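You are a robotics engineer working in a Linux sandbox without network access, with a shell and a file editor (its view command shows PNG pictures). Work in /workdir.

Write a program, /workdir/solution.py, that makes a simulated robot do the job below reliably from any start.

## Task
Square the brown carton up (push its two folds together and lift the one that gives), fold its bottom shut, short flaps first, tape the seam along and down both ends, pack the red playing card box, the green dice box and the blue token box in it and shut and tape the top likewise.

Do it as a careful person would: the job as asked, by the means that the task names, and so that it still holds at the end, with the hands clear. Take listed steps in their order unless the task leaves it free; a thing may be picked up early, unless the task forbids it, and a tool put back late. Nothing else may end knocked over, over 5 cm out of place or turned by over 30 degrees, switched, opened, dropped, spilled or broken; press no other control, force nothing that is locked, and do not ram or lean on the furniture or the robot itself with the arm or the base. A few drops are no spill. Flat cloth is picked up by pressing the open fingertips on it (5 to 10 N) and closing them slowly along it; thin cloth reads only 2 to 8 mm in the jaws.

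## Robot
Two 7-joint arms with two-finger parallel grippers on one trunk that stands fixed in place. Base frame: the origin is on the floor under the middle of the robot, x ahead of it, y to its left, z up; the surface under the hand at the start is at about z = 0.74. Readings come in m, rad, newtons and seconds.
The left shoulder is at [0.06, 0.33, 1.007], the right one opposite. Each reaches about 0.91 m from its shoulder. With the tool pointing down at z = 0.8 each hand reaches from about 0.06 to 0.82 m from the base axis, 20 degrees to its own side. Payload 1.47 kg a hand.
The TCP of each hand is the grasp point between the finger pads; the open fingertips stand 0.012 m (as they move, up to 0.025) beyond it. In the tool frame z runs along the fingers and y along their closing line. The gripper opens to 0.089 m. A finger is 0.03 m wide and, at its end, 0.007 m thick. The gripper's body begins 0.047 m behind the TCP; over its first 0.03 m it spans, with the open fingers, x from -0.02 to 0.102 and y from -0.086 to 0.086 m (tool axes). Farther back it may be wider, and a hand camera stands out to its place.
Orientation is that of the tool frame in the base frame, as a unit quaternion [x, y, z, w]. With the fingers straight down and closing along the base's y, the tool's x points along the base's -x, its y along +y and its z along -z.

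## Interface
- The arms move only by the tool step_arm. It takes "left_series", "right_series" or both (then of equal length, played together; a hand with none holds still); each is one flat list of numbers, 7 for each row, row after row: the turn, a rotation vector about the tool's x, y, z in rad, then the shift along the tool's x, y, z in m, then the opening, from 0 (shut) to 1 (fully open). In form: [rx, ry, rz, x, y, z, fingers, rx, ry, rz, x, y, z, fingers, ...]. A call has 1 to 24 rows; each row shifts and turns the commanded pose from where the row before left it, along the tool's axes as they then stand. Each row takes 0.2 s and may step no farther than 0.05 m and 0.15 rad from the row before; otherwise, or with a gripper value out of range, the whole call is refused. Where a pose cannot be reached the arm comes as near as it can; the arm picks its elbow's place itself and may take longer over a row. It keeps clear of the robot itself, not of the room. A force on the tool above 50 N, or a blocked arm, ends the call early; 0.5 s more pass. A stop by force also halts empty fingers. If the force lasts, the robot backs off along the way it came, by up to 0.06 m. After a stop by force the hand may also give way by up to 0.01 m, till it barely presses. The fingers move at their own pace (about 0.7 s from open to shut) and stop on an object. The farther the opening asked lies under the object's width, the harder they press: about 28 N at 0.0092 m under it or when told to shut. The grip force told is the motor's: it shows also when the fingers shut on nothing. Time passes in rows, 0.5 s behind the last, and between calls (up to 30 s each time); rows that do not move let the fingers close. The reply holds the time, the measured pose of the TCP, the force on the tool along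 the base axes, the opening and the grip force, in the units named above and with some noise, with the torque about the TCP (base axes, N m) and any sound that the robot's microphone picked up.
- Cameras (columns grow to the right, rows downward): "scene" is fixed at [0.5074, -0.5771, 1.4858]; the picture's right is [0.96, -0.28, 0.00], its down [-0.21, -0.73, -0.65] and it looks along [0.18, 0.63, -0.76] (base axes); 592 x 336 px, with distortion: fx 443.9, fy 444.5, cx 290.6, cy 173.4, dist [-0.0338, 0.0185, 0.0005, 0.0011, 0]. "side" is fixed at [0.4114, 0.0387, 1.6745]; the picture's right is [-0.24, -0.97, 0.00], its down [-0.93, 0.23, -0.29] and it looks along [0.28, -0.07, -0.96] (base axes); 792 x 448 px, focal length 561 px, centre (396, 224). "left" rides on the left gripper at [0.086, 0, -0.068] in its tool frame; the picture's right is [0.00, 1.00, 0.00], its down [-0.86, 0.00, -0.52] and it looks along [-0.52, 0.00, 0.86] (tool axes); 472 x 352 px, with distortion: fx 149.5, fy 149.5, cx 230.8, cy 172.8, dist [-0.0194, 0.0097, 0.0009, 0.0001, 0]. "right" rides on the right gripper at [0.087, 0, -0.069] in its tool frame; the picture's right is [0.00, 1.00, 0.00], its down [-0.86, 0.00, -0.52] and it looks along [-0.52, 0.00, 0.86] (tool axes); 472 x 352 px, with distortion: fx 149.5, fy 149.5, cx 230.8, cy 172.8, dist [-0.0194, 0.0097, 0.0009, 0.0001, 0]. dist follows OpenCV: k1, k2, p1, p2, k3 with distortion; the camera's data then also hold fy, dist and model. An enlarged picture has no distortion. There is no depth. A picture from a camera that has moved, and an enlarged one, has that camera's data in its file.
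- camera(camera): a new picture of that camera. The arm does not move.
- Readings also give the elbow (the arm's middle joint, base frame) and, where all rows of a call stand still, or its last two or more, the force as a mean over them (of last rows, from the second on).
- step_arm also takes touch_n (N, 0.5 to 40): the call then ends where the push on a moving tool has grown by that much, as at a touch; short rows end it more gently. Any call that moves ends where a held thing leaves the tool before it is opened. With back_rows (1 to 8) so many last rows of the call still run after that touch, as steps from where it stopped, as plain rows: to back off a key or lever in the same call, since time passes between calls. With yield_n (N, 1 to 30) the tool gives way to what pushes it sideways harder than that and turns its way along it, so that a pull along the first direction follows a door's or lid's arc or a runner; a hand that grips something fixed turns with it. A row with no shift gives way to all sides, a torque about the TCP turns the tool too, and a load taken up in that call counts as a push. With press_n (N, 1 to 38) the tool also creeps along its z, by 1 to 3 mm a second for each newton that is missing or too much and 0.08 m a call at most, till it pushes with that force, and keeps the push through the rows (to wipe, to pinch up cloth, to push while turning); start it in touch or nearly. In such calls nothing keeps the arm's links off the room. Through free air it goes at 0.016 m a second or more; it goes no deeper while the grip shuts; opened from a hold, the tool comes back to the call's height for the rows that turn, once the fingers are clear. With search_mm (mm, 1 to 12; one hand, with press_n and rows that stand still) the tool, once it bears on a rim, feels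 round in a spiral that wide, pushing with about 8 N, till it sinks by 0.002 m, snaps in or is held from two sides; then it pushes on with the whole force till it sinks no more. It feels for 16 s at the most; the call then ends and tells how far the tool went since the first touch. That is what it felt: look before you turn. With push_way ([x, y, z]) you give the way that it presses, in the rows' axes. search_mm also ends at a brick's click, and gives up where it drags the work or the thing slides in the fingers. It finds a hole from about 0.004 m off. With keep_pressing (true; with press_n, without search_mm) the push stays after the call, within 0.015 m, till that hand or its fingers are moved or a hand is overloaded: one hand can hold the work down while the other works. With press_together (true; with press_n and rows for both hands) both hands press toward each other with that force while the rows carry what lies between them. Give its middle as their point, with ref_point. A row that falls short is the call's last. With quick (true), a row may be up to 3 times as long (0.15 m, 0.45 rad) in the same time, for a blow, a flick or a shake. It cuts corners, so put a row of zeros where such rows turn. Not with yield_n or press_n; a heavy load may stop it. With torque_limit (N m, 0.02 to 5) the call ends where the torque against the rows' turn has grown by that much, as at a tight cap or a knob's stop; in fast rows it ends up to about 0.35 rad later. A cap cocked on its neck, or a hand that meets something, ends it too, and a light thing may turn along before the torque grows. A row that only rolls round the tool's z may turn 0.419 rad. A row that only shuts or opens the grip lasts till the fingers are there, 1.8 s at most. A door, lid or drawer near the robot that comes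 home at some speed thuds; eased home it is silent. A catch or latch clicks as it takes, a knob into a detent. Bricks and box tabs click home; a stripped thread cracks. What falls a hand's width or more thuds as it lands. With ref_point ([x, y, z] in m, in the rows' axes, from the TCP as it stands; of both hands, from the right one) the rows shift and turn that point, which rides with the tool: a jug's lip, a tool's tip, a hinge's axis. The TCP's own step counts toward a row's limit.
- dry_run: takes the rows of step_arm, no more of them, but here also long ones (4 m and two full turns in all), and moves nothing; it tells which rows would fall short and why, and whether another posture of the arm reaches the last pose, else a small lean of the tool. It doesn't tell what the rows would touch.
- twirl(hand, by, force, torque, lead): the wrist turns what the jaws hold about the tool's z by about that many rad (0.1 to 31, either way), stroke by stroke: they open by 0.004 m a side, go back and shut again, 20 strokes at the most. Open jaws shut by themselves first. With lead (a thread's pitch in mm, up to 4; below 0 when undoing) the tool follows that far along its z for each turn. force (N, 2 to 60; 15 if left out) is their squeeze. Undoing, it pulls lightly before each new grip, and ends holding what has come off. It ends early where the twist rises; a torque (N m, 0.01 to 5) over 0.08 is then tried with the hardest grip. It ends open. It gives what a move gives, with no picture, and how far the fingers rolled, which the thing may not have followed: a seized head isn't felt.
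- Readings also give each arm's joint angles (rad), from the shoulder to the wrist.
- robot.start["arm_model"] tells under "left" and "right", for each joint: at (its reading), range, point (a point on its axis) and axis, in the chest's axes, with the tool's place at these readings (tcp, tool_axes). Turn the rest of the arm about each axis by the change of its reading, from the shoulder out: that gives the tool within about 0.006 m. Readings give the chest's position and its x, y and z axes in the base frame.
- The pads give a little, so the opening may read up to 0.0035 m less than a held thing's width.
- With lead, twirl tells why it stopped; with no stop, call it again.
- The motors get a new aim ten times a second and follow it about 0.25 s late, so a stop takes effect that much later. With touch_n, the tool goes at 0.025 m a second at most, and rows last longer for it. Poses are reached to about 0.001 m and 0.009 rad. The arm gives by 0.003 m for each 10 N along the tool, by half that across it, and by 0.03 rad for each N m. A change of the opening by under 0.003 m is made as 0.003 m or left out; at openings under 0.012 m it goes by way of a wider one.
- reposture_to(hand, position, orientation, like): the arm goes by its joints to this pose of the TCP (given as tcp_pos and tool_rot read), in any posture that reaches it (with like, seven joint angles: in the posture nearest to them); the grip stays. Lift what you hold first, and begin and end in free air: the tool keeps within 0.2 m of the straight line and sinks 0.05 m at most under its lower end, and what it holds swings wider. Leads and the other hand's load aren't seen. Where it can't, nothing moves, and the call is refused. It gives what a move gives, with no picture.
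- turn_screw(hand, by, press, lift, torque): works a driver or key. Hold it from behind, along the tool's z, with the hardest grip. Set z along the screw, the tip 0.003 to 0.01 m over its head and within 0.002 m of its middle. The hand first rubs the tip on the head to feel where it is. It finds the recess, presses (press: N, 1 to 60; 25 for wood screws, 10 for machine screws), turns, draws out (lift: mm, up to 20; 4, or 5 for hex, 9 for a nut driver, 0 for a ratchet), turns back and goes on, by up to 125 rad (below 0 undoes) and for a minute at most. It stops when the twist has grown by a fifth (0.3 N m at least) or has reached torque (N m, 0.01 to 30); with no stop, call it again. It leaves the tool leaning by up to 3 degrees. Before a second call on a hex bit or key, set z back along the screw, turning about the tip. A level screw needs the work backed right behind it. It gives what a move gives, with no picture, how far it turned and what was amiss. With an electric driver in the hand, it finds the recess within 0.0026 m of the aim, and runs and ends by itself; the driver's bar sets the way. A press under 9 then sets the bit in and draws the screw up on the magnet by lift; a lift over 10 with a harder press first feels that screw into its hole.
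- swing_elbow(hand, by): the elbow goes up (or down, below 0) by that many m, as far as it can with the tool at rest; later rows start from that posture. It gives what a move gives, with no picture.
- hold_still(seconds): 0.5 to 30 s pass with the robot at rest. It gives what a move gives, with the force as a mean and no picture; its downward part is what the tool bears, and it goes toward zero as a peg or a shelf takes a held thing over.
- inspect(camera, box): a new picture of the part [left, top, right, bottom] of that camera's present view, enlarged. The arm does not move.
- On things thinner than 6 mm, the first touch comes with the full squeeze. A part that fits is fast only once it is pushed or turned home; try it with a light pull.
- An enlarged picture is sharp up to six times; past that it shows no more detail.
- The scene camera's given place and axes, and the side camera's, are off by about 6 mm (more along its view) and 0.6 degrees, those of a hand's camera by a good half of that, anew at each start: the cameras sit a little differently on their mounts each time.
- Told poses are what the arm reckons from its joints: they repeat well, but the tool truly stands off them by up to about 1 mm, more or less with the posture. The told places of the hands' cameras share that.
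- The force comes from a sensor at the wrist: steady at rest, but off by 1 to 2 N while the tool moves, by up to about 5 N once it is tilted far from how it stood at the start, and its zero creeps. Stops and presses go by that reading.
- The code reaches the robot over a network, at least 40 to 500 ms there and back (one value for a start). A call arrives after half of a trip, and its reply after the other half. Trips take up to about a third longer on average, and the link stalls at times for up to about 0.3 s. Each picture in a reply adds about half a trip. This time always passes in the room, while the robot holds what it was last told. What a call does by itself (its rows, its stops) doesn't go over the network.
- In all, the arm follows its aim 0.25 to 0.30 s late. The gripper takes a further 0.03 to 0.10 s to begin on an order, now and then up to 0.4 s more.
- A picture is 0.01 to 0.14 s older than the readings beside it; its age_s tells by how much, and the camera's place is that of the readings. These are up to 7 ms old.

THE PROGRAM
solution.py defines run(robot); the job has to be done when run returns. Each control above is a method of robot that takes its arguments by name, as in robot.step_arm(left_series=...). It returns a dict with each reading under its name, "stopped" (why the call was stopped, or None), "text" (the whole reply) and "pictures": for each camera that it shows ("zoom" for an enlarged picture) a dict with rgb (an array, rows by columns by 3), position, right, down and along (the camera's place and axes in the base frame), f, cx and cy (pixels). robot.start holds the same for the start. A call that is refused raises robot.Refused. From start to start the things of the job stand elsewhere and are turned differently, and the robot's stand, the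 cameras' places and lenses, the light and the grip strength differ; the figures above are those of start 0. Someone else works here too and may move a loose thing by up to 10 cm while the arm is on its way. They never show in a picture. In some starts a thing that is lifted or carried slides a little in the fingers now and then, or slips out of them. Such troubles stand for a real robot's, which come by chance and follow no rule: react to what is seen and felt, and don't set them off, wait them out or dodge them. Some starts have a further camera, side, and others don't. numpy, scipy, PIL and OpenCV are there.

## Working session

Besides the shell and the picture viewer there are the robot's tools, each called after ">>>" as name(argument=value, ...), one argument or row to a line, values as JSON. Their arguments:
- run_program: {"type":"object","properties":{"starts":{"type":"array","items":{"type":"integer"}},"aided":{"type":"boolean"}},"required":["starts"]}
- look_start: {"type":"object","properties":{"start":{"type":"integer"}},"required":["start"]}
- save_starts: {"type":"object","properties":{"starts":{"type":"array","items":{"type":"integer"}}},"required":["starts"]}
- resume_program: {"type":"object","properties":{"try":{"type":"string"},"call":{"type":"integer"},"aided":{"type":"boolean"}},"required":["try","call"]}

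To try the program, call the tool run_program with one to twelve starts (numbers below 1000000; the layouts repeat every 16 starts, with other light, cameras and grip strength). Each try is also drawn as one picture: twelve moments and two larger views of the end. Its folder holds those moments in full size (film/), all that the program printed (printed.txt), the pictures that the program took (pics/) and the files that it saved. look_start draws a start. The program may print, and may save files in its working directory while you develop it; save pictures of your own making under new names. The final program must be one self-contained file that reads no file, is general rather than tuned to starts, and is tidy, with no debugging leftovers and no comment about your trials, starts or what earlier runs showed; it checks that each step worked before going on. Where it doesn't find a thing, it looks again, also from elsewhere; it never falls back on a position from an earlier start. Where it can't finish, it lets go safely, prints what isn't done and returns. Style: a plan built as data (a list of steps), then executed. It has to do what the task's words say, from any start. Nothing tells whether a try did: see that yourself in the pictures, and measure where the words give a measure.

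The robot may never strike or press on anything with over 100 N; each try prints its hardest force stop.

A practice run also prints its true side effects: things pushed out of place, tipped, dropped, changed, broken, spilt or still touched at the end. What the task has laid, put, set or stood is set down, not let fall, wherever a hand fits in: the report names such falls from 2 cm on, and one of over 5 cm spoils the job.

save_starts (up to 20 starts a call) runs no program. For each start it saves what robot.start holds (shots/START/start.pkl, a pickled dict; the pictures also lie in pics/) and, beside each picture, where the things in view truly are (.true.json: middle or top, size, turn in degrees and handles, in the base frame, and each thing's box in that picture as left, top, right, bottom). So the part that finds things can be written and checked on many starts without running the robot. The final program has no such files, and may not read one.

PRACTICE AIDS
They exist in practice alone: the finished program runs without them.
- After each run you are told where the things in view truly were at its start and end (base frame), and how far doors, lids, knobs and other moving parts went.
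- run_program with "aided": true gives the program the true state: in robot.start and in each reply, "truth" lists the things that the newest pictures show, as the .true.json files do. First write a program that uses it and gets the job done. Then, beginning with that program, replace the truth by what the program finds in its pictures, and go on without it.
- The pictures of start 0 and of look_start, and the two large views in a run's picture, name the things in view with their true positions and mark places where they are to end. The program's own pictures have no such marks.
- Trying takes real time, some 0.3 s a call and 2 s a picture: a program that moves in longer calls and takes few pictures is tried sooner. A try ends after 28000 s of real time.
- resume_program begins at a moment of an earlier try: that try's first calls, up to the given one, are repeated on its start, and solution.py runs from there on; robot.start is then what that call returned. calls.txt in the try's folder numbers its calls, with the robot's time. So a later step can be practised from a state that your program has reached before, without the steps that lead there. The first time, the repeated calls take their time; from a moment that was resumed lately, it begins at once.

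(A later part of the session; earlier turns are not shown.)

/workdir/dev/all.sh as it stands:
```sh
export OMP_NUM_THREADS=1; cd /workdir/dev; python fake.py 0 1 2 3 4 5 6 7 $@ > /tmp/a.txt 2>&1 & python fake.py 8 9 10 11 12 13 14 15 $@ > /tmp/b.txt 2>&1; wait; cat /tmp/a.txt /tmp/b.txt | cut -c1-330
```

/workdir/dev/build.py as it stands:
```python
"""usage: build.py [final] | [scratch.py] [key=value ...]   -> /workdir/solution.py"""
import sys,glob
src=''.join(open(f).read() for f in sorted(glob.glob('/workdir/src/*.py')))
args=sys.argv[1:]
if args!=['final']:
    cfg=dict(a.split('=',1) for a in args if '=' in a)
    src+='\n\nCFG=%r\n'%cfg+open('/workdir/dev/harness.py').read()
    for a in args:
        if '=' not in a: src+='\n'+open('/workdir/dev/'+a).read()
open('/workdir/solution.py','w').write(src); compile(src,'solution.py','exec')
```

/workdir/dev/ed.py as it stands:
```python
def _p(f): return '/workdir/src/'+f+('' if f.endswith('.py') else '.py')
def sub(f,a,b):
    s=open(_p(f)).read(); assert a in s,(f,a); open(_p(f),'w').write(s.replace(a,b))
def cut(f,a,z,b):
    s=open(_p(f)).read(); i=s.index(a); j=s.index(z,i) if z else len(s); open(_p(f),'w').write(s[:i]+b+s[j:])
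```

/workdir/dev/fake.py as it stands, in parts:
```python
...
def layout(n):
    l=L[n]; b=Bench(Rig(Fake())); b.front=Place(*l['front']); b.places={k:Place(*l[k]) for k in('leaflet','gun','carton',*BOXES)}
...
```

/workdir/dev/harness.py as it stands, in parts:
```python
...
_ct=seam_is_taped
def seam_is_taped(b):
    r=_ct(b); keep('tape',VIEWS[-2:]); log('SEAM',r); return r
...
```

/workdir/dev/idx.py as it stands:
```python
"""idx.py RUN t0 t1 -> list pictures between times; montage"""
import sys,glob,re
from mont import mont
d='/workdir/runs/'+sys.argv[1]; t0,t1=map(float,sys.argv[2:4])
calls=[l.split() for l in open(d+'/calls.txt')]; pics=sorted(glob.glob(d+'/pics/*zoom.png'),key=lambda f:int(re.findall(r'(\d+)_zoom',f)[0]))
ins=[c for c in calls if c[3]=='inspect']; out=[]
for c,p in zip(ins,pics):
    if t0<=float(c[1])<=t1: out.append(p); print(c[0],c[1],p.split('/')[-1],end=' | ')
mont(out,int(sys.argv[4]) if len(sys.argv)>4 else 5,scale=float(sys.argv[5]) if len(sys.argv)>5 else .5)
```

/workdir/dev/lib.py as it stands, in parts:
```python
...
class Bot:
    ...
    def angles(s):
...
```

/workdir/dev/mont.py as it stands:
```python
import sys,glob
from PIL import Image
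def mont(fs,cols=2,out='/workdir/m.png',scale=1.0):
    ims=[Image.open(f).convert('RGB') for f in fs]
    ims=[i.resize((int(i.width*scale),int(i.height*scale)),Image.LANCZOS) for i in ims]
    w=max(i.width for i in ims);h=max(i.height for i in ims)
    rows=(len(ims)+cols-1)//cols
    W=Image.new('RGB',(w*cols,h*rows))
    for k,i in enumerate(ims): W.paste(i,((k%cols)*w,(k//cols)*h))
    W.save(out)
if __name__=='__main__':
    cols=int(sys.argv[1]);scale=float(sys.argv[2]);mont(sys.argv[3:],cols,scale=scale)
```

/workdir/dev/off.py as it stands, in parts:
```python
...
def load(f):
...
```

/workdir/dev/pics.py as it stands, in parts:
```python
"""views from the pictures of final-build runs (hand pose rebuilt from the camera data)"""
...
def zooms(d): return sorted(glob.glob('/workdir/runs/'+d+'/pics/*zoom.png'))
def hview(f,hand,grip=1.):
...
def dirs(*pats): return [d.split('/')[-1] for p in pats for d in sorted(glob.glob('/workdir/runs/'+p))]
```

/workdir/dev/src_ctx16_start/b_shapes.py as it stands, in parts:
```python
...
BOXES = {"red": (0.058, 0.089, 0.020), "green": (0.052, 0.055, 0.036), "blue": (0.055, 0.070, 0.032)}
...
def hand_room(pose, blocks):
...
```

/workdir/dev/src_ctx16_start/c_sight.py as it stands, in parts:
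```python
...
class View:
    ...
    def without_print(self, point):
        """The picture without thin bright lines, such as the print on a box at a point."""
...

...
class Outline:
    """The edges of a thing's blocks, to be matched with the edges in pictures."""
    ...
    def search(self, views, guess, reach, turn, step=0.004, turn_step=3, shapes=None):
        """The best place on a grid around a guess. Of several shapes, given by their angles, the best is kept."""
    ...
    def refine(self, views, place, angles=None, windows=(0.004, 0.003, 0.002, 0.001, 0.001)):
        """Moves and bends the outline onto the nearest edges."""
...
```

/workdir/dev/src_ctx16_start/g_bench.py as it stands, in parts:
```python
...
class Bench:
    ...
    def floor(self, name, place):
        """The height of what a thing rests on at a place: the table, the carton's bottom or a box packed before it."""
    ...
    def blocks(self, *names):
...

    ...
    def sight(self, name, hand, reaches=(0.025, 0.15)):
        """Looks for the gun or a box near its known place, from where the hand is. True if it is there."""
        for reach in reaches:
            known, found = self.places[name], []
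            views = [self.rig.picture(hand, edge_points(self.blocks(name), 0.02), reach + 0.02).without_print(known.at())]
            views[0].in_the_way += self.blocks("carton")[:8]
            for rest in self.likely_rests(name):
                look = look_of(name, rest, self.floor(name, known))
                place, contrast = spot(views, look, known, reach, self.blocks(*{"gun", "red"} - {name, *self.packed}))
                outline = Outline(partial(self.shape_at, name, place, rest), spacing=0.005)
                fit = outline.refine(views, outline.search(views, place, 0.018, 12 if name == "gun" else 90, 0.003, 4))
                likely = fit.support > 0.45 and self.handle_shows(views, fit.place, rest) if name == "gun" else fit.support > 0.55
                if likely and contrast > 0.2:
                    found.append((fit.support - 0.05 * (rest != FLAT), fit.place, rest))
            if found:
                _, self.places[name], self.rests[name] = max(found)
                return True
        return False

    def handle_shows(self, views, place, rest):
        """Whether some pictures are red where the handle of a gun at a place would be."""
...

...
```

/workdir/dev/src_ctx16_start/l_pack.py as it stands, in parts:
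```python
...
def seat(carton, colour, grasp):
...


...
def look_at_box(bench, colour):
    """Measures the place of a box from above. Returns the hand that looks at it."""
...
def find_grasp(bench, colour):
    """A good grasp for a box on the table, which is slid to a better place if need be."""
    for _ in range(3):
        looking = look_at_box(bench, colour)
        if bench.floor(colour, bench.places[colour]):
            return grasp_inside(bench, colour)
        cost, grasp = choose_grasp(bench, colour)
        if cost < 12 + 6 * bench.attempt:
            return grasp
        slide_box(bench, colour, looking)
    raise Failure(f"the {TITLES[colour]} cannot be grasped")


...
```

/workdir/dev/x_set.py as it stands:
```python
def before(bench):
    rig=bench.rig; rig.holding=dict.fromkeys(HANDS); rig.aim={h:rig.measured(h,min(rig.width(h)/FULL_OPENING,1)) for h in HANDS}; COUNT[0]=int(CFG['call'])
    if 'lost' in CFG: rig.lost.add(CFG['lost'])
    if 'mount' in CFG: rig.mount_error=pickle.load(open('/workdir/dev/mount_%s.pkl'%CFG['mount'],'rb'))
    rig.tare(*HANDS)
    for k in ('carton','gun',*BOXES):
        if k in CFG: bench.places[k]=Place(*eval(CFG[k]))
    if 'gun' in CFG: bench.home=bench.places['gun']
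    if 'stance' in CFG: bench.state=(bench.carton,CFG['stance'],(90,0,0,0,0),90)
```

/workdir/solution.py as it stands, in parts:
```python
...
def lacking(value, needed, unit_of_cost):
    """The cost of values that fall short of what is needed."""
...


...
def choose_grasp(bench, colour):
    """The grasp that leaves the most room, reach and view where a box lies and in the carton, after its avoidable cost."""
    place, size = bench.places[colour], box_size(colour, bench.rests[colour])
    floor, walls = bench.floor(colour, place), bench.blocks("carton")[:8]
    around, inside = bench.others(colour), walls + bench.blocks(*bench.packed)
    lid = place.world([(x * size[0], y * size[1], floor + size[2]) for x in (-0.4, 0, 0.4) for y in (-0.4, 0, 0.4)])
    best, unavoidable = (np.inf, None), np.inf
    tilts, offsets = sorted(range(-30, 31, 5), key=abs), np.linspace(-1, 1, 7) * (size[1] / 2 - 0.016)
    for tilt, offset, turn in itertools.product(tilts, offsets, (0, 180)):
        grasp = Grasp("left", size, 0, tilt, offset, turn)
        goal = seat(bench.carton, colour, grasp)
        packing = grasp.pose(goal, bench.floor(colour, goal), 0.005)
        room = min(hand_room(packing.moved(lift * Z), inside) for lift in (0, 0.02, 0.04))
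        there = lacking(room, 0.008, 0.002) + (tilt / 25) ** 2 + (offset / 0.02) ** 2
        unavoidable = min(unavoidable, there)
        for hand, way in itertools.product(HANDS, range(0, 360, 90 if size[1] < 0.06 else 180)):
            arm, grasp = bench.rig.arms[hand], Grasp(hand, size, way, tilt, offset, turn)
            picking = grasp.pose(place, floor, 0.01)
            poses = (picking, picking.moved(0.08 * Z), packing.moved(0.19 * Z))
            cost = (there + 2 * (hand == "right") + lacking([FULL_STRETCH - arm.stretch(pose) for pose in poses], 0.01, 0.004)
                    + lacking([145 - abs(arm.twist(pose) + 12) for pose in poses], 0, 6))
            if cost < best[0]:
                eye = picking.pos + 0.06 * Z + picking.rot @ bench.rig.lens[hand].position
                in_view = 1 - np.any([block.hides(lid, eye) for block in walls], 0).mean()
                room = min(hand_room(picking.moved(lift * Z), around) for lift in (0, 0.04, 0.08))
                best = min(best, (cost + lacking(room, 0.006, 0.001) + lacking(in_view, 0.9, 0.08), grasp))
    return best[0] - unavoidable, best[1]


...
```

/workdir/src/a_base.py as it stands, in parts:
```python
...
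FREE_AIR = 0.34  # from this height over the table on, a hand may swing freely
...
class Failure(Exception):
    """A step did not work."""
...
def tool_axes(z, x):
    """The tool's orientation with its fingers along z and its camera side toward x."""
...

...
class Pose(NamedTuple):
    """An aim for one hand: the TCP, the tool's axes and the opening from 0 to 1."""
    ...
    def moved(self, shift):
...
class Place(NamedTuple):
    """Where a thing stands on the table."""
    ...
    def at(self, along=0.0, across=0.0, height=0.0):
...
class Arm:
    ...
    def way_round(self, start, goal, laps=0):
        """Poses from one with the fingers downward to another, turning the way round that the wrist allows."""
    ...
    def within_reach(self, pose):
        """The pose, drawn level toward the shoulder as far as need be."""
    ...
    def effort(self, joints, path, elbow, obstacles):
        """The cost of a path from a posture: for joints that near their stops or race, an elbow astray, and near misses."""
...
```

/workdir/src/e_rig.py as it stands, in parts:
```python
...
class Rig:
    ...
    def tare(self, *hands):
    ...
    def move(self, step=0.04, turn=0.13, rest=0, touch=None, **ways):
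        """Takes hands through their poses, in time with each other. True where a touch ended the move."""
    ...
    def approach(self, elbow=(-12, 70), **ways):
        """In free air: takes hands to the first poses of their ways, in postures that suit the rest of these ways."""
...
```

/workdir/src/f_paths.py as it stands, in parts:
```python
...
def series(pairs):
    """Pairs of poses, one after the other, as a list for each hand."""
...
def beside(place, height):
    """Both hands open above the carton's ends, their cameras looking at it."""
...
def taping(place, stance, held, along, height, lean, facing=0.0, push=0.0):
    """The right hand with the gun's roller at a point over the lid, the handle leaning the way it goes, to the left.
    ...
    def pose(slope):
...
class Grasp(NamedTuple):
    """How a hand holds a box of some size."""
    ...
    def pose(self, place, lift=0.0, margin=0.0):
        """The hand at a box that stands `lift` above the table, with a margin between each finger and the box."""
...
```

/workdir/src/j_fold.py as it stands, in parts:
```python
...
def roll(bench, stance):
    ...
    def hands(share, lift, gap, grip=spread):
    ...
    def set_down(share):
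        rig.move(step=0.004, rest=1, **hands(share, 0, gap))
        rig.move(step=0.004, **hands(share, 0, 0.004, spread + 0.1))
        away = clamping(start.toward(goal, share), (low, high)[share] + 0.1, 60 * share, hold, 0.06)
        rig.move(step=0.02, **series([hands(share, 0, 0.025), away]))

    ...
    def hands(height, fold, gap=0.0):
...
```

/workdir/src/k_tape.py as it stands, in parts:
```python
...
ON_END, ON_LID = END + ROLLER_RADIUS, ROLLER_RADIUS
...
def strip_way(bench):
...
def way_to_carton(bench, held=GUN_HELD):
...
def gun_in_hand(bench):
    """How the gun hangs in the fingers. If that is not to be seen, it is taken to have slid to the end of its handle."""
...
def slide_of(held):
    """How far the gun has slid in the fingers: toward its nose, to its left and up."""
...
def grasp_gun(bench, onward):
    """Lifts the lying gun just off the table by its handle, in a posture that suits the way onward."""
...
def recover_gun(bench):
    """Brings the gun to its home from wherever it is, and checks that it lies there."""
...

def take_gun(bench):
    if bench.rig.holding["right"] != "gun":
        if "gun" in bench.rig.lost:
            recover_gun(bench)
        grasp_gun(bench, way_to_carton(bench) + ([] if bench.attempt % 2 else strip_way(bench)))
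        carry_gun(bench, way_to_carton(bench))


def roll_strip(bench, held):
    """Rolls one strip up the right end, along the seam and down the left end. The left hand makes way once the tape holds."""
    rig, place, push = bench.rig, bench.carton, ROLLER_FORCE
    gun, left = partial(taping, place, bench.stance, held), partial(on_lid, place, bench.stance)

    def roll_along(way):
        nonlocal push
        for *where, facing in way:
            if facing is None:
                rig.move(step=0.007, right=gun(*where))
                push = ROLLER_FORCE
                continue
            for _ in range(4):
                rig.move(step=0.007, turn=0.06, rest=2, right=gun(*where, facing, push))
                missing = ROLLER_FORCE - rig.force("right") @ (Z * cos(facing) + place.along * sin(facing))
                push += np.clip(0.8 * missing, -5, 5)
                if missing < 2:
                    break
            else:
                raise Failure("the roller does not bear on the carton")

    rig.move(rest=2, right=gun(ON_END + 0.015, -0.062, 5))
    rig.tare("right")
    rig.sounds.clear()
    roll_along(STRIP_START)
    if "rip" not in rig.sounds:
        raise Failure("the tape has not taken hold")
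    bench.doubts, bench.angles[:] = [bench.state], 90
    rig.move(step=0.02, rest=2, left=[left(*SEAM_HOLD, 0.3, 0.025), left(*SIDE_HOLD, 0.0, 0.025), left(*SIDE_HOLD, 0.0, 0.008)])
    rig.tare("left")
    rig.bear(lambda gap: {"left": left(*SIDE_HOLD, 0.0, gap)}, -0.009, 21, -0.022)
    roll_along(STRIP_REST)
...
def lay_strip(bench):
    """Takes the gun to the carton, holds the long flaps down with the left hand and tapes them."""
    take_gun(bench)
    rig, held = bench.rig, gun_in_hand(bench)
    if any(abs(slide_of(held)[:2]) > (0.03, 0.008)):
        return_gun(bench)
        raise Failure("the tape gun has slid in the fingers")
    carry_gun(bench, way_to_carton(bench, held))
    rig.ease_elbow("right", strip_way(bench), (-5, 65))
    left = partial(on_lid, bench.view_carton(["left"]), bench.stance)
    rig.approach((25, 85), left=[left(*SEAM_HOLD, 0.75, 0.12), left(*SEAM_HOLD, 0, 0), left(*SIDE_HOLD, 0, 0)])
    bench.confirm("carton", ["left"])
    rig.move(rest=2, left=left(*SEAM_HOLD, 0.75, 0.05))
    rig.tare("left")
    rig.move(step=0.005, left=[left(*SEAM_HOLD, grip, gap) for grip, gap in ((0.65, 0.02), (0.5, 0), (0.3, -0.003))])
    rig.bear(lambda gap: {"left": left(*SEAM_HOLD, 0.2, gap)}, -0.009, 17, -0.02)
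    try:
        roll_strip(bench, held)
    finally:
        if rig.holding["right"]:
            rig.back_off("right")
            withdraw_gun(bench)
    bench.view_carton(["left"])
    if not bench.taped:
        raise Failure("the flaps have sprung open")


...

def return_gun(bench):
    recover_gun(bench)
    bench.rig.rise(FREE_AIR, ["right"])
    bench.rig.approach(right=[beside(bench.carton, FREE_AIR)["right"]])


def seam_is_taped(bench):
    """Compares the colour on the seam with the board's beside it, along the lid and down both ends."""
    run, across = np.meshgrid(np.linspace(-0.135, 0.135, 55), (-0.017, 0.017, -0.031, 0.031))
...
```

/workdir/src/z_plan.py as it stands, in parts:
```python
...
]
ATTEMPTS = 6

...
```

```bash
cd /workdir/dev; cat > t_gsup2.py <<'E'
from pics import *
L=pickle.load(open('layouts.pkl','rb'))
for d in dirs('078_*','094_*','095_*')[int(sys.argv[1])::2]:
    n=int(d.split('start')[1]); best=0
    for f in zooms(d)[10:11]:
        g=Place(*L[n%16]['gun']); v=[hview(f,'right').without_print(g.at())]; o=Outline(gun_blocks,spacing=.005)
        best=max(best,o.refine(v,o.search(v,g,.03,20,.003,4)).support)
    print(n,'%.2f'%best,end=' | ')
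E
export OMP_NUM_THREADS=1; (python t_gsup2.py 0 > /tmp/a.txt 2>&1 & python t_gsup2.py 1 > /tmp/b.txt 2>&1; wait); cat /tmp/a.txt /tmp/b.txt; echo; for l in 11 14; do python fake.py $l v stop=11 | grep -A12 "carry_gun_home>carry_gun" | sed 's/return_gun>recover_gun>//' | cut -c1-120; done
```

```text
88 0.90 | 90 0.81 | 92 0.68 | 94 0.68 | 100 0.85 | 102 0.92 | 96 0.94 | 98 0.80 | 104 0.95 | 106 0.87 | 108 0.89 | 110 0.92 | 89 0.73 | 91 0.94 | 93 0.33 | 95 0.73 | 101 0.91 | 103 0.85 | 97 0.83 | 99 0.89 | 105 0.89 | 107 0.78 | 109 0.74 | 111 0.92 | 
carry_gun_home>carry_gun r sw16 [-0.8  0.5  0.6  1.5 -0.3  1.4 -0.3]
carry_gun_home>carry_gun r sw37 [-1.5  0.8  1.   2.6  0.2 -0.6 -0.9]
carry_gun_home r sw38 [-1.5  0.8  1.   2.6  0.2 -0.7 -1. ]
carry_gun_home>lower r sw41 [-1.5  0.9  0.9  2.6  0.2 -0.7 -1. ]
carry_gun_home>lower>release r sw41 [-1.5  0.9  0.9  2.6  0.2 -0.7 -1. ]
carry_gun_home r sw22 [-2.2  0.4  1.7  2.7  0.3 -0.2 -0.7]
return_gun>rise r sw17 [-3.1  0.5  2.6  2.5  0.   0.3 -0.4]
return_gun>approach>reposture r sw24 [-2.1  0.3  2.   1.8 -0.1  1.5  1.4]
return_gun>approach r sw24 [-2.1  0.3  2.   1.8 -0.1  1.5  1.4]
L11 [  0.46  -0.25 -81.6 ] t279 rep 11 10 riseR J1 0.0
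carry_gun_home>carry_gun r sw10 [-0.7  0.5  0.4  1.5 -0.2  1.4 -0.3]
carry_gun_home>carry_gun r sw46 [-1.6  0.9  1.2  2.6  0.4 -0.7 -1.2]
carry_gun_home r sw48 [-1.5  0.9  1.1  2.6  0.4 -0.8 -1.2]
carry_gun_home>lower r sw50 [-1.5  1.   1.1  2.6  0.4 -0.8 -1.2]
carry_gun_home>lower>release r sw50 [-1.5  1.   1.1  2.6  0.4 -0.8 -1.2]
carry_gun_home r sw23 [-2.1  0.4  1.8  2.6  0.7 -0.3 -1.1]
   SHORT return_gun>rise right [-3.1  0.4  2.7  2.6  0.3  0.1 -0.6]
L14 [  0.45  -0.21 -76.8 ] t264 rep 7 8 repostR armz 119 | 10 FAIL a hand cannot reach its place | 10 riseR J1 0.0
```

```bash
cd /workdir/dev; python - <<'E'
from ed import *
cut('k_tape','def return_gun','def seam_is_taped','''def return_gun(bench):
    rig, home = bench.rig, bench.home
    recover_gun(bench)
    rig.approach(right=[rig.arms["right"].within_reach(Pose(home.at(height=FREE_AIR), tool_axes(-Z, home.along), 1.0))])
    rig.approach(right=[beside(bench.carton, FREE_AIR)["right"]])


''')
sub('g_bench','''        """Looks for the gun or a box near its known place, from where the hand is. True if it is there."""
''','''        """Looks for the gun or a box near its known place, from where the hand is. True if it is there.

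        A lost gun has to match well at first, since one that stands on edge looks somewhat like one that lies.
        """
        needed = 0.55 if name in BOXES else max(0.66 - 0.03 * self.attempt, 0.45) if name in self.rig.lost else 0.45
''')
sub('g_bench','''                likely = fit.support > 0.45 and self.handle_shows(views, fit.place, rest) if name == "gun" else fit.support > 0.55
                if likely and contrast > 0.2:
''','''                if fit.support > needed and contrast > 0.2 and (name in BOXES or self.handle_shows(views, fit.place, rest)):
''')
sub('l_pack','''    for _ in range(3):
        looking = look_at_box(bench, colour)''','''    for slides in range(4):
        looking = look_at_box(bench, colour)''')
sub('l_pack','if cost < 12 + 6 * bench.attempt:','if cost < 12 + 2 * slides * bench.attempt:')
sub('z_plan','ATTEMPTS = 6','ATTEMPTS = 9')
E
grep -n "attempt" ../src/*.py | cut -c1-190; grep -h GRASP ../runs/065*/log.txt ../runs/059*/log.txt | awk '{print $3,$4,$(NF-4)}' | tr '\n' ';'
```

```text
../src/g_bench.py:28:        self.attempt = 0         # how often the present step has been tried before
../src/g_bench.py:102:        needed = 0.55 if name in BOXES else max(0.66 - 0.03 * self.attempt, 0.45) if name in self.rig.lost else 0.45
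../src/i_flat.py:68:    if bench.attempt:
../src/j_fold.py:34:    gap = rig.bear(partial(hands, 0, 0), -0.004, 9 + 2 * len(bench.packed) + bench.attempt, -0.016).mean()
../src/j_fold.py:49:    if abs(bench.angles[WALLS] - 90) > 7 + bench.attempt:
../src/j_fold.py:80:    if bench.packed and bench.attempt > 1 and bench.angles[[LEFT, RIGHT]].min() > 40:
../src/j_fold.py:82:    goals = np.where(bench.angles[[LEFT, RIGHT]] > 88, 155, min(168 + 4 * bench.attempt, 178))
../src/j_fold.py:83:    if bend_flaps(bench, (LEFT, RIGHT), on_short_flaps, goals, 90).min() < 85 - bench.attempt / 2:
../src/j_fold.py:107:    if bench.attempt:
../src/j_fold.py:109:    if bench.angles[[NEAR, FAR]].max() < 20 and (bench.attempt or bench.angles[[LEFT, RIGHT]].min() < 82):
../src/k_tape.py:208:        grasp_gun(bench, way_to_carton(bench) + ([] if bench.attempt % 2 else strip_way(bench)))
../src/l_pack.py:123:        if cost < 12 + 2 * slides * bench.attempt:
../src/l_pack.py:131:    if bench.attempt > 3 or not bench.sight(colour, hover_over(bench, bench.carton), (0.025,)):
../src/l_pack.py:163:    rig.lower(hand, way[2], over.grip + 0.17, 0.018 + 0.002 * bench.attempt)
../src/z_plan.py:72:    for bench.attempt in range(ATTEMPTS):
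../src/z_plan.py:74:            if bench.attempt % 2:
red 3.3 -15;green 2.0 0;green 2.1 -5;blue 2.2 -10;blue 2.9 -20;red 3.6 -15;green 2.0 0;blue 3.0 -25;red 3.0 -20;green 2.0 0;blue 1.5 -30;red 1.3 -15;green 0.5 -10;blue 0.6 -20;red 1.3 -15;green 0.2 -10;green 0.2 -10;blue 0.1 0;red 3.3 -15;green 2.0 0;blue 2.2 -10;red 3.3 -15;green 2.0 0;green 2.0 0;green 2.0 0;green 2.0 0;red 1.3 -15;green 0.5 -10;blue 2.4 -15;red 1.3 -15;green 0.0 0;blue 0.7 -20;red 3.4 -15;green 2.0 0;blue 2.2 -10;
```

```bash
cd /workdir/dev; python - <<'E'
from ed import *
sub('j_fold','9 + 2 * len(bench.packed) + bench.attempt,','9 + 2 * len(bench.packed) + bench.attempt / 2,')
E
python build.py x_set.py state=065_start26/15 lost=red carton=.466,-.289,-86 mount=095_start106 call=278 stop=16; sed -n 262,290p ../runs/095_start106/calls.txt | tr '\n' ';'; cat ../runs/095_start106/printed.txt
```

```text
262 546.3 s step_arm;263 549.2 s step_arm;264 549.5 s inspect;265 555.3 s step_arm;266 561.0 s step_arm;267 563.3 s step_arm;268 565.1 s step_arm;269 565.4 s inspect;270 569.2 s step_arm;271 570.9 s step_arm;272 573.3 s step_arm;273 575.8 s step_arm;274 577.7 s step_arm;275 579.7 s step_arm;276 582.0 s step_arm;277 588.4 s step_arm;278 589.4 s step_arm;279 589.7 s inspect;280 590.1 s inspect;281 594.4 s step_arm;282 598.4 s step_arm;283 598.7 s inspect;284 600.7 s step_arm;285 603.5 s step_arm;286 603.8 s inspect;287 604.6 s inspect;288 607.5 s step_arm;289 611.0 s reposture_to;290 612.8 s step_arm;pack the red playing card box: the red playing card box is not between the fingers
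pack the red playing card box: the red playing card box is not between the fingers
pack the red playing card box: the red playing card box meets something on its way down
pack the red playing card box: the red playing card box meets something on its way down
pack the red playing card box: the red playing card box meets something on its way down
pack the red playing card box: the red playing card box meets something on its way down
put down what the hands hold: the red playing card box is not between the fingers
Not done: pack the red playing card box; pack the green dice box; pack the blue token box; fold the top's short flaps; fold the top's long flaps; take the tape gun again; tape the top; put the gun back for good; look the top over; take the hands clear
```

>>> resume_program(
  try="095_start106",
  call=278,
  aided=true,
)

```text
start 106: the program ran to its end; ended at 674 s after 39 calls; force stops 0; side effects: none; picture: runs/100_start106/film.png
truly, at the start (base frame, m): brown carton middle [0.502, -0.204, 0.742], turned -112.0 degrees; red playing card box middle [0.503, -0.025, 0.75], turned 31.0 degrees; brown carton inside top [0.465, -0.189, 0.813], turned -112.0 degrees; green dice box middle [0.72, -0.207, 0.758], turned 66.0 degrees; blue token box middle [0.663, -0.098, 0.756], turned 173.0 degrees; brown carton back top flap middle [0.525, -0.364, 0.751], turned to 0.0 degrees (shut 90.0, open 0.0); brown carton back wall middle [0.45, -0.334, 0.751], turned to 178.0 degrees (shut 90.0, open 0.0); brown carton back bottom flap middle [0.374, -0.304, 0.751], turned to 0.0 degrees (shut 90.0, open 0.0); brown carton left bottom flap middle [0.441, -0.147, 0.748], turned to 0.0 degrees (shut 90.0, open 0.0); brown carton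 front top flap middle [0.577, -0.234, 0.742], turned to 0.0 degrees (shut 90.0, open 0.0); red tape gun middle [0.589, -0.605, 0.769], turned 15.0 degrees; brown carton left wall middle [0.513, -0.176, 0.748], turned to 2.0 degrees (shut 90.0, open 0.0); brown carton front bottom flap middle [0.426, -0.174, 0.742], turned to 0.0 degrees (shut 90.0, open 0.0); brown carton left top flap middle [0.585, -0.205, 0.748], turned to 0.0 degrees (shut 90.0, open 0.0); leaflet middle [0.912, -0.365, 0.873], turned -99.0 degrees
truly, at the end (base frame, m): brown carton middle [0.546, -0.259, 0.787], turned -79.0 degrees; red playing card box middle [0.473, -0.271, 0.754], turned -80.0 degrees; brown carton inside top [0.476, -0.272, 0.748], turned -79.0 degrees; green dice box middle [0.72, -0.207, 0.758], turned 66.0 degrees; blue token box middle [0.663, -0.098, 0.756], turned 173.0 degrees; brown carton front top flap middle [0.574, -0.253, 0.854], turned to -53.6 degrees (shut 90.0, open 0.0); brown carton left top flap middle [0.456, -0.17, 0.865], turned to -0.0 degrees (shut 90.0, open 0.0); brown carton right top flap middle [0.494, -0.37, 0.865], turned to -0.0 degrees (shut 90.0, open 0.0); brown carton back top flap middle [0.377, -0.287, 0.855], turned to -51.7 degrees (shut 90.0, open 0.0); brown carton back wall middle [0.404, -0.282, 0.787], turned to 88.6 degrees (shut 90.0, open 0.0); brown carton left wall middle [0.456, -0.17, 0.787], turned to 91.4 degrees (shut 90.0, open 0.0); brown carton right wall middle [0.494, -0.37, 0.787], turned to 91.4 degrees (shut 90.0, open 0.0); brown carton front bottom flap middle [0.511, -0.265, 0.742], turned to 90.2 degrees (shut 90.0, open 0.0); brown carton back bottom flap middle [0.439, -0.275, 0.742], turned to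 90.3 degrees (shut 90.0, open 0.0); brown carton right bottom flap middle [0.489, -0.335, 0.746], turned to 89.9 degrees (shut 90.0, open 0.0); brown carton left bottom flap middle [0.462, -0.206, 0.746], turned to 89.9 degrees (shut 90.0, open 0.0)
truly, parts that move: brown carton back top flap turns from 90 (shut) to 0 (open) degrees: 0 at the start, -100.9 to 3.1 on the way, -51.7 at the end; brown carton back wall turns from 90 (shut) to 0 (open) degrees: 178 at the start, 45 to 178 on the way, 88.6 at the end; brown carton back bottom flap turns from 90 (shut) to 0 (open) degrees: 0 at the start, 0 to 90.3 on the way, 90.3 at the end; brown carton left bottom flap turns from 90 (shut) to 0 (open) degrees: 0 at the start, 0 to 164.2 on the way, 89.9 at the end; brown carton front top flap turns from 90 (shut) to 0 (open) degrees: 0 at the start, -104.5 to 1.2 on the way, -53.6 at the end; brown carton left wall turns from 90 (shut) to 0 (open) degrees: 2 at the start, 2 to 135 on the way, 91.4 at the end; brown carton front bottom flap turns from 90 (shut) to 0 (open) degrees: 0 at the start, 0 to 90.4 on the way, 90.2 at the end; brown carton left top flap turns from 90 (shut) to 0 (open) degrees: 0 at the start, 0 to 0 on the way, -0 at the end
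15@278 16@317 t 673 real 162
```

```bash
cd /workdir/runs; grep -E "GRASP|SIGHT|slide_box|HELD|FIT|lower" 100_start106/log.txt | sed 's/TEXT.*//' | cut -c1-170
```

```text
281 FIT upright n2 at [  0.474  -0.271 -78.855] sup 0.83 {1: -52, 2: 0, 3: -53, 4: -1} ERR -0.1 -0.1 0.3 z 0.1 | walls 91 flaps [-52, 0, -54, 0] 1.6s
288 SIGHT red True rest0 [ 0.499 -0.101 -3.848] err 0.4 -0.3 0.2
288 GRASP red 18.8 right (0.058, 0.089, 0.02) way 0 tilt 30 off -0.009 in 0
289 t612 pack>find_grasp>slide_box L F[-0.5  0.   0. ] w0.0/23 e0.7 sw36 q[0.  1.4 1.6] 
290 t614 pack>find_grasp>slide_box L F[-0.3  0.3  0. ] w0.0/23 e0.7 sw37 q[-0.1  1.   1.4] 
291 t616 pack>find_grasp>slide_box L F[-1.   1.2  3.7] w0.0/22 e2.0 sw37 q[-0.1  1.   1.4] 
292 t618 pack>find_grasp>slide_box L F[ 0.3 -0.2 -0.2] w0.0/22 e1.2 sw36 q[-0.   1.   1.4] 
296 SIGHT red True rest0 [  0.482  -0.067 176.364] err 0.3 -1.2 0.4
296 GRASP red 2.0 right (0.058, 0.089, 0.02) way 180 tilt -15 off 0.019 in 0
301 SIGHT red True rest0 [ 0.483 -0.065 -3.704] err 1.0 0.6 0.3
309 FIT upright n1 at [  0.476  -0.272 -79.098] sup 0.76 {} ERR 1.2 -0.9 0.0 z 0.1 | walls 91 flaps [-52, 0, -54, 0] 0.2s
310 HELD red slip [-0.6 -1.5 -3. ] [-3.6  0.  -0. ] err [ 0.2 -0.9 -2.4]
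312 t667 pack>set_in>lower R F[-0.5  0.5 -2.3] w58.0/16 e2.1 sw18 q[-0.8  0.4  0.6] 
313 t668 pack>set_in>lower R F[-0.8  0.2 -2. ] w58.0/16 e7.4 sw18 q[-0.9  0.4  0.6] 
314 t670 pack>set_in>lower R F[-0.7  0.2 -1.3] w68.3/0 e0.3 sw18 q[-0.9  0.4  0.6] 
317 SIGHT red True rest0 [  0.475  -0.272 100.146] err 1.5 -0.6 0.1
```

```bash
cd /workdir/dev; python - <<'E'
import sys; sys.argv=sys.argv[:1]
from fake import *
b=layout(10); b.stance='upright'; b.lower=90; b.angles[:]=90,-52,0,-53,0; b.carton=Place(.474,-.271,-79)
for colour in BOXES:
    size=BOXES[colour]; inside=b.blocks('carton')[:8]+b.blocks(*b.packed); print(colour)
    for tilt in range(-30,31,10):
        row=[]
        for off in np.linspace(-1,1,7)*(size[1]/2-.016):
            best=-9
            for turn in (0,180):
                g=Grasp('left',size,0,tilt,off,turn); goal=seat(b.carton,colour,g); p=g.pose(goal,b.floor(colour,goal),.005)
                best=max(best,min(hand_room(p.moved(l*Z),inside) for l in(0,.02,.04)))
            row.append('%5.1f'%(1e3*best))
        print('%4d'%tilt,*row)
    b.places[colour]=goal; b.packed.append(colour)
E
python idx.py 095_start106 600 680 4 .6
```

```text
red
 -30  -1.7  -1.5  -1.4  -1.4  -1.7  -1.6  -1.3
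 -20  -1.3  -1.5  -1.6  -1.1  -0.5   0.3   8.8
 -10  -1.7  -1.3  -1.2   4.6   1.9  -1.3  -1.2
   0  -0.7  -1.3  -0.8  -1.1  -1.0  -1.5  -0.6
  10  -0.9  -1.6  -1.1  -1.6  -1.4  -0.8  -1.7
  20  -1.5  -1.4  -1.5  -1.1  -0.9  -1.5  -1.3
  30  -1.0  -1.3   0.2  -1.4  -1.3  -1.5  -1.7
green
 -30   6.6   8.9  11.2  13.2  13.1   9.2   5.4
 -20  15.5  15.5  15.5  15.5  11.9   8.0   4.2
 -10  15.4  13.1  11.0   9.9   9.4   7.3   7.3
   0   1.0   4.8   8.7  11.9  14.3  16.7  19.0
  10   3.5   7.3  11.1  10.3   8.0   5.7   3.4
  20  -1.0  -0.4  -0.8  -1.5  -1.2  -1.4  -1.4
  30  -1.5  -1.6  -1.1  -1.7  -1.7  -1.7  -1.4
blue
 -30  -0.8  -1.5   1.9   5.8  10.1  10.3   5.6
 -20   6.0   8.9  12.4  12.4  12.4  10.7   4.4
 -10   7.8  13.0  14.6  11.0   7.4  10.5  11.5
   0   1.0   5.8   9.6  13.4  16.9  16.6  10.8
  10   3.6   9.9   6.2   2.3  -1.4  -0.1  -0.3
  20  -0.4  -1.1  -1.0  -0.9  -1.7  -1.2  -1.2
  30  -0.8  -1.4  -1.7  -1.4  -1.6  -1.1  -1.2
286 603.8 330_zoom.png | 287 604.6 331_zoom.png | 294 621.5 339_zoom.png | 300 635.5 345_zoom.png | 301 636.1 346_zoom.png | 307 650.9 353_zoom.png | 308 651.6 354_zoom.png | 314 664.5 360_zoom.png | 315 665.2 361_zoom.png | 321 679.1 368_zoom.png | 322 679.8 369_zoom.png | 
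```

View /workdir/m.png

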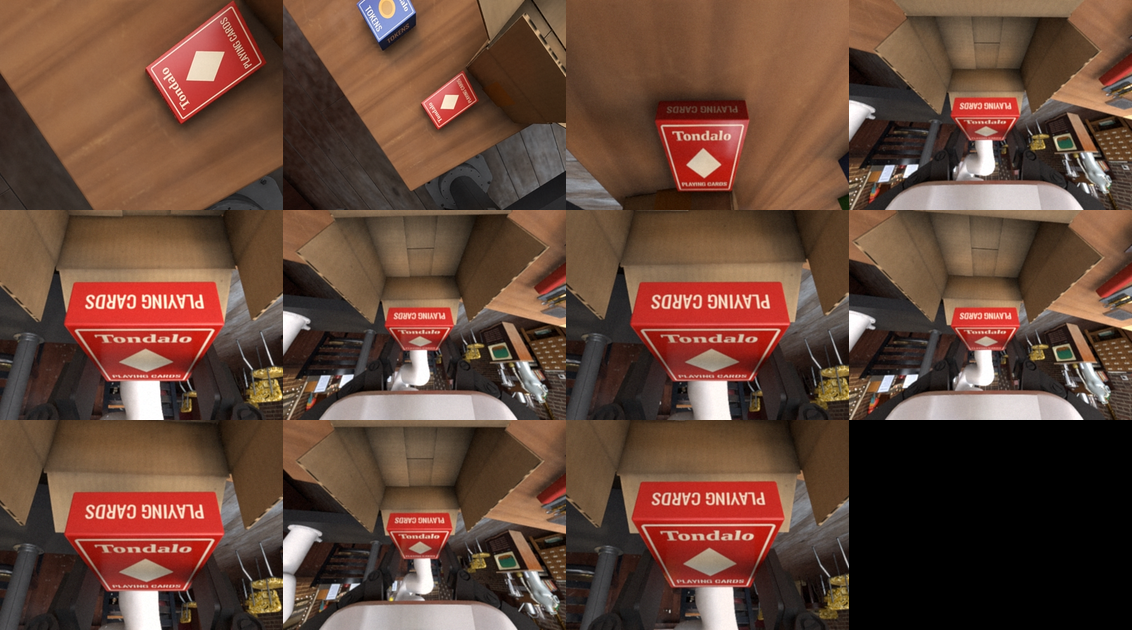

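```bash
cd /workdir/dev; python - <<'E'
from ed import *
sub('l_pack','there = lacking(room, 0.008, 0.002) + (tilt','there = lacking(room, 0.008, 0.002) + 100 * (room < 0.002) + (tilt')
E
cat > tidy.py <<'E'
import ast,re,collections
s=open('/workdir/solution.py').read(); t=ast.parse(s)
print('lines',len(s.splitlines()),'long',[i+1 for i,l in enumerate(s.splitlines()) if len(l)>130])
c=collections.Counter(re.findall(r'\w+',s))
names={n.name for n in ast.walk(t) if isinstance(n,(ast.FunctionDef,ast.ClassDef))}|{n.id for n in ast.walk(t) if isinstance(n,ast.Name) and isinstance(n.ctx,ast.Store)}|{a.asname or a.name for n in ast.walk(t) if isinstance(n,(ast.Import,ast.ImportFrom)) for a in n.names}
print('once',[n for n in names if c[n]<2])
for f in ast.walk(t):
    if isinstance(f,ast.FunctionDef):
        st={n.id for n in ast.walk(f) if isinstance(n,ast.Name) and isinstance(n.ctx,ast.Store)}|{a.arg for a in f.args.args}; ld={n.id for n in ast.walk(f) if isinstance(n,ast.Name) and isinstance(n.ctx,ast.Load)}
        if st-ld-{'_','self'}: print(f.name,st-ld)
E
python build.py final; python tidy.py; bash all.sh; sed -n '/^def way_to_carton/,/^def seize_gun/p' ../src/k_tape.py
```

```text
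lines 2357 long [945]
once []
L0 [  0.51  -0.18 -82.8 ] t603 rep 6 
L1 [  0.45  -0.21 -76.8 ] t624 rep 12 
L2 [  0.49  -0.15 -76.8 ] t614 rep 9 21 withdrR J7 0.1
L3 [  0.46  -0.28 -84.  ] t624 rep 9 14 riseL arms 12
L4 [  0.46  -0.16 -74.4 ] t601 rep 10 13 set_doR gun 4
L5 [  0.46  -0.31 -88.8 ] t653 rep 15 13 set_doR gun 7 | 16 pick_uR blue 7
L6 [  0.46  -0.27 -84.  ] t650 rep 14 
L7 [  0.45  -0.28 -84.  ] t683 rep 9 4 squareL green 7 | 15 pick_uR green 5
L8 [  0.49  -0.27 -87.6 ] t661 rep 12 21 withdrR J7 0.1
L9 [  0.49  -0.22 -84.  ] t616 rep 7 
L10 [  0.47  -0.26 -84.  ] t647 rep 10 
L11 [  0.46  -0.25 -81.6 ] t664 rep 19 10 riseR J1 0.0 | 22 riseR J1 0.0
L12 [  0.46  -0.21 -78.  ] t623 rep 12 8 seizeR armcarton 4
L13 [  0.45  -0.24 -79.2 ] t623 rep 6 8 carry_R sw- -40.2 | 13 set_doR gun 4
   SHORT return_gun>approach>rise right [-3.1  0.4  2.7  2.6  0.3  0.1 -0.6]
L14 [  0.45  -0.21 -76.8 ] t264 rep 7 8 repostR armz 119 | 10 FAIL a hand cannot reach its place | 10 riseR J1 0.0
L15 [  0.51  -0.18 -84.  ] t621 rep 11 
def way_to_carton(bench, held=GUN_HELD):
    return gun_way(bench.rig.arms["right"], bench.places["gun"], bench.carton, held, bench.others("gun"))


def gun_in_hand(bench):
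    """How the gun hangs in the fingers. If that is not to be seen, it is taken to have slid to the end of its handle."""
    with suppress(Failure):
        return bench.in_hand("right", GUN_GRASP, (0.0, 0.03, 0.06, 0.09))
    return GUN_HELD.moved(0.09 * GUN_HELD.rot[:, 0])


def slide_of(held):
    """How far the gun has slid in the fingers: toward its nose, to its left and up."""
    return GUN_GRASP.rot @ (held.pos - GUN_HELD.pos)


def carry_gun(bench, way):
    """Takes the gun along the rest of a way, from wherever on it the hand is."""
    rig = bench.rig
    rig.move(right=way[np.argmax([np.sum(pose.rot * rig.aim["right"].rot) for pose in way]):])
    rig.settle("right")


def withdraw_gun(bench):
    """Takes the gun from wherever it is at the carton back over the lid, and down beside the right end."""
    rig, place, held = bench.rig, bench.carton, gun_in_hand(bench)
    along, _, height = place.local(rig.aim["right"].pos + rig.aim["right"].rot @ (held.pos + held.rot @ GUN_ROLLER))
    if along < ON_END:
        rig.shift("right", max(MIDDLE[bench.stance] + LID + ON_LID + SKIM - height, 0) * Z, step=0.025)
        rig.move(step=0.025, right=[taping(place, bench.stance, held, onward, ON_LID + SKIM, lean)
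                                    for onward, lean in ((0, 10), (ON_END + 0.015, 5)) if onward > along])
    if rig.move(step=0.005, touch=5, right=way_to_carton(bench, held)[-1]):
        rig.shift("right", SKIM * Z, step=0.006)


def seize_gun(bench, name, pose, *widths):
```

```bash
cd /workdir/dev; python - <<'E'
from ed import *
sub('k_tape','''def carry_gun(bench, way):''','''def firmly_held(bench):
    """How the gun hangs in the fingers, if that will do for taping."""
    held = gun_in_hand(bench)
    if any(abs(slide_of(held)[:2]) > (0.03, 0.008)):
        bench.rig.lost.add("gun")
        raise Failure("the tape gun has slid in the fingers")
    return held


def carry_gun(bench, way):''')
cut('k_tape','def take_gun','def roll_strip','''def take_gun(bench):
    if "gun" in bench.rig.lost:
        recover_gun(bench)
    if not bench.rig.holding["right"]:
        grasp_gun(bench, way_to_carton(bench) + ([] if bench.attempt % 2 else strip_way(bench)))
        carry_gun(bench, way_to_carton(bench))


''')
sub('k_tape','''    gun, left = partial(taping, place, bench.stance, held), partial(on_lid, place, bench.stance)
''','''    rig.move(rest=2, right=taping(place, bench.stance, held, ON_END + 0.015, -0.062, 5))
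    rig.tare("right")
    gun, left = partial(taping, place, bench.stance, firmly_held(bench)), partial(on_lid, place, bench.stance)
''')
sub('k_tape','''    rig.move(rest=2, right=gun(ON_END + 0.015, -0.062, 5))
    rig.tare("right")
''','')
cut('k_tape','    rig, held = bench.rig, gun_in_hand(bench)\n    if any','    carry_gun(bench, way_to_carton(bench, held))\n    rig.ease','    rig, held = bench.rig, firmly_held(bench)\n')
cut('k_tape','def return_gun','def seam_is_taped','''def return_gun(bench):
    rig, arm = bench.rig, bench.rig.arms["right"]
    recover_gun(bench)
    above = arm.within_reach(Pose(bench.home.at(height=FREE_AIR), tool_axes(-Z, bench.home.along), 1.0))
    rig.move(right=arm.way_round(rig.aim["right"], above))
    rig.approach(right=[beside(bench.carton, FREE_AIR)["right"]])


''')
sub('j_fold','series([hands(share, 0, 0.025), away])','series([hands(share, 0.012, 0.022), away])')
sub('e_rig','''        with suppress(Failure):
            for joints in min(swings, key=lambda swing: arm.effort(swing[-1], path, elbow, self.obstacles()) + len(swing) / 8)[1:]:
''','''        best = min(swings, key=lambda swing: arm.effort(swing[-1], path, elbow, self.obstacles()) + len(swing) / 8)
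        with suppress(Failure):
            for joints in best[1:]:
''')
E
python build.py final; python tidy.py; bash all.sh
```

```text
lines 2365 long []
once []
L0 [  0.51  -0.18 -82.8 ] t603 rep 6 
L1 [  0.45  -0.21 -76.8 ] t628 rep 15 
L2 [  0.49  -0.15 -76.8 ] t614 rep 9 21 withdrR J7 0.1
L3 [  0.46  -0.28 -84.  ] t623 rep 9 14 riseL arms 11
L4 [  0.46  -0.16 -74.4 ] t601 rep 10 13 set_doR gun 4
L5 [  0.46  -0.31 -88.8 ] t653 rep 15 16 pick_uR blue 7
L6 [  0.46  -0.27 -84.  ] t650 rep 14 
L7 [  0.45  -0.28 -84.  ] t682 rep 9 4 squareL green 7 | 15 pick_uR green 5
L8 [  0.49  -0.27 -87.6 ] t661 rep 12 21 withdrR J7 0.1
L9 [  0.49  -0.22 -84.  ] t616 rep 7 
L10 [  0.47  -0.26 -84.  ] t647 rep 10 
L11 [  0.46  -0.25 -81.6 ] t663 rep 20 22 returnR J1 0.0
L12 [  0.46  -0.21 -78.  ] t623 rep 12 8 seizeR armcarton 4
L13 [  0.45  -0.24 -79.2 ] t623 rep 6 8 carry_R sw- -40.2 | 13 set_doR gun 5
L14 [  0.45  -0.21 -76.8 ] t631 rep 16 8 repostR armz 119 | 10 returnR J1 0.0 | 22 returnR J1 0.0
L15 [  0.51  -0.18 -84.  ] t622 rep 12 10 returnR sw- -44.0 | 22 returnR sw- -44.9
```

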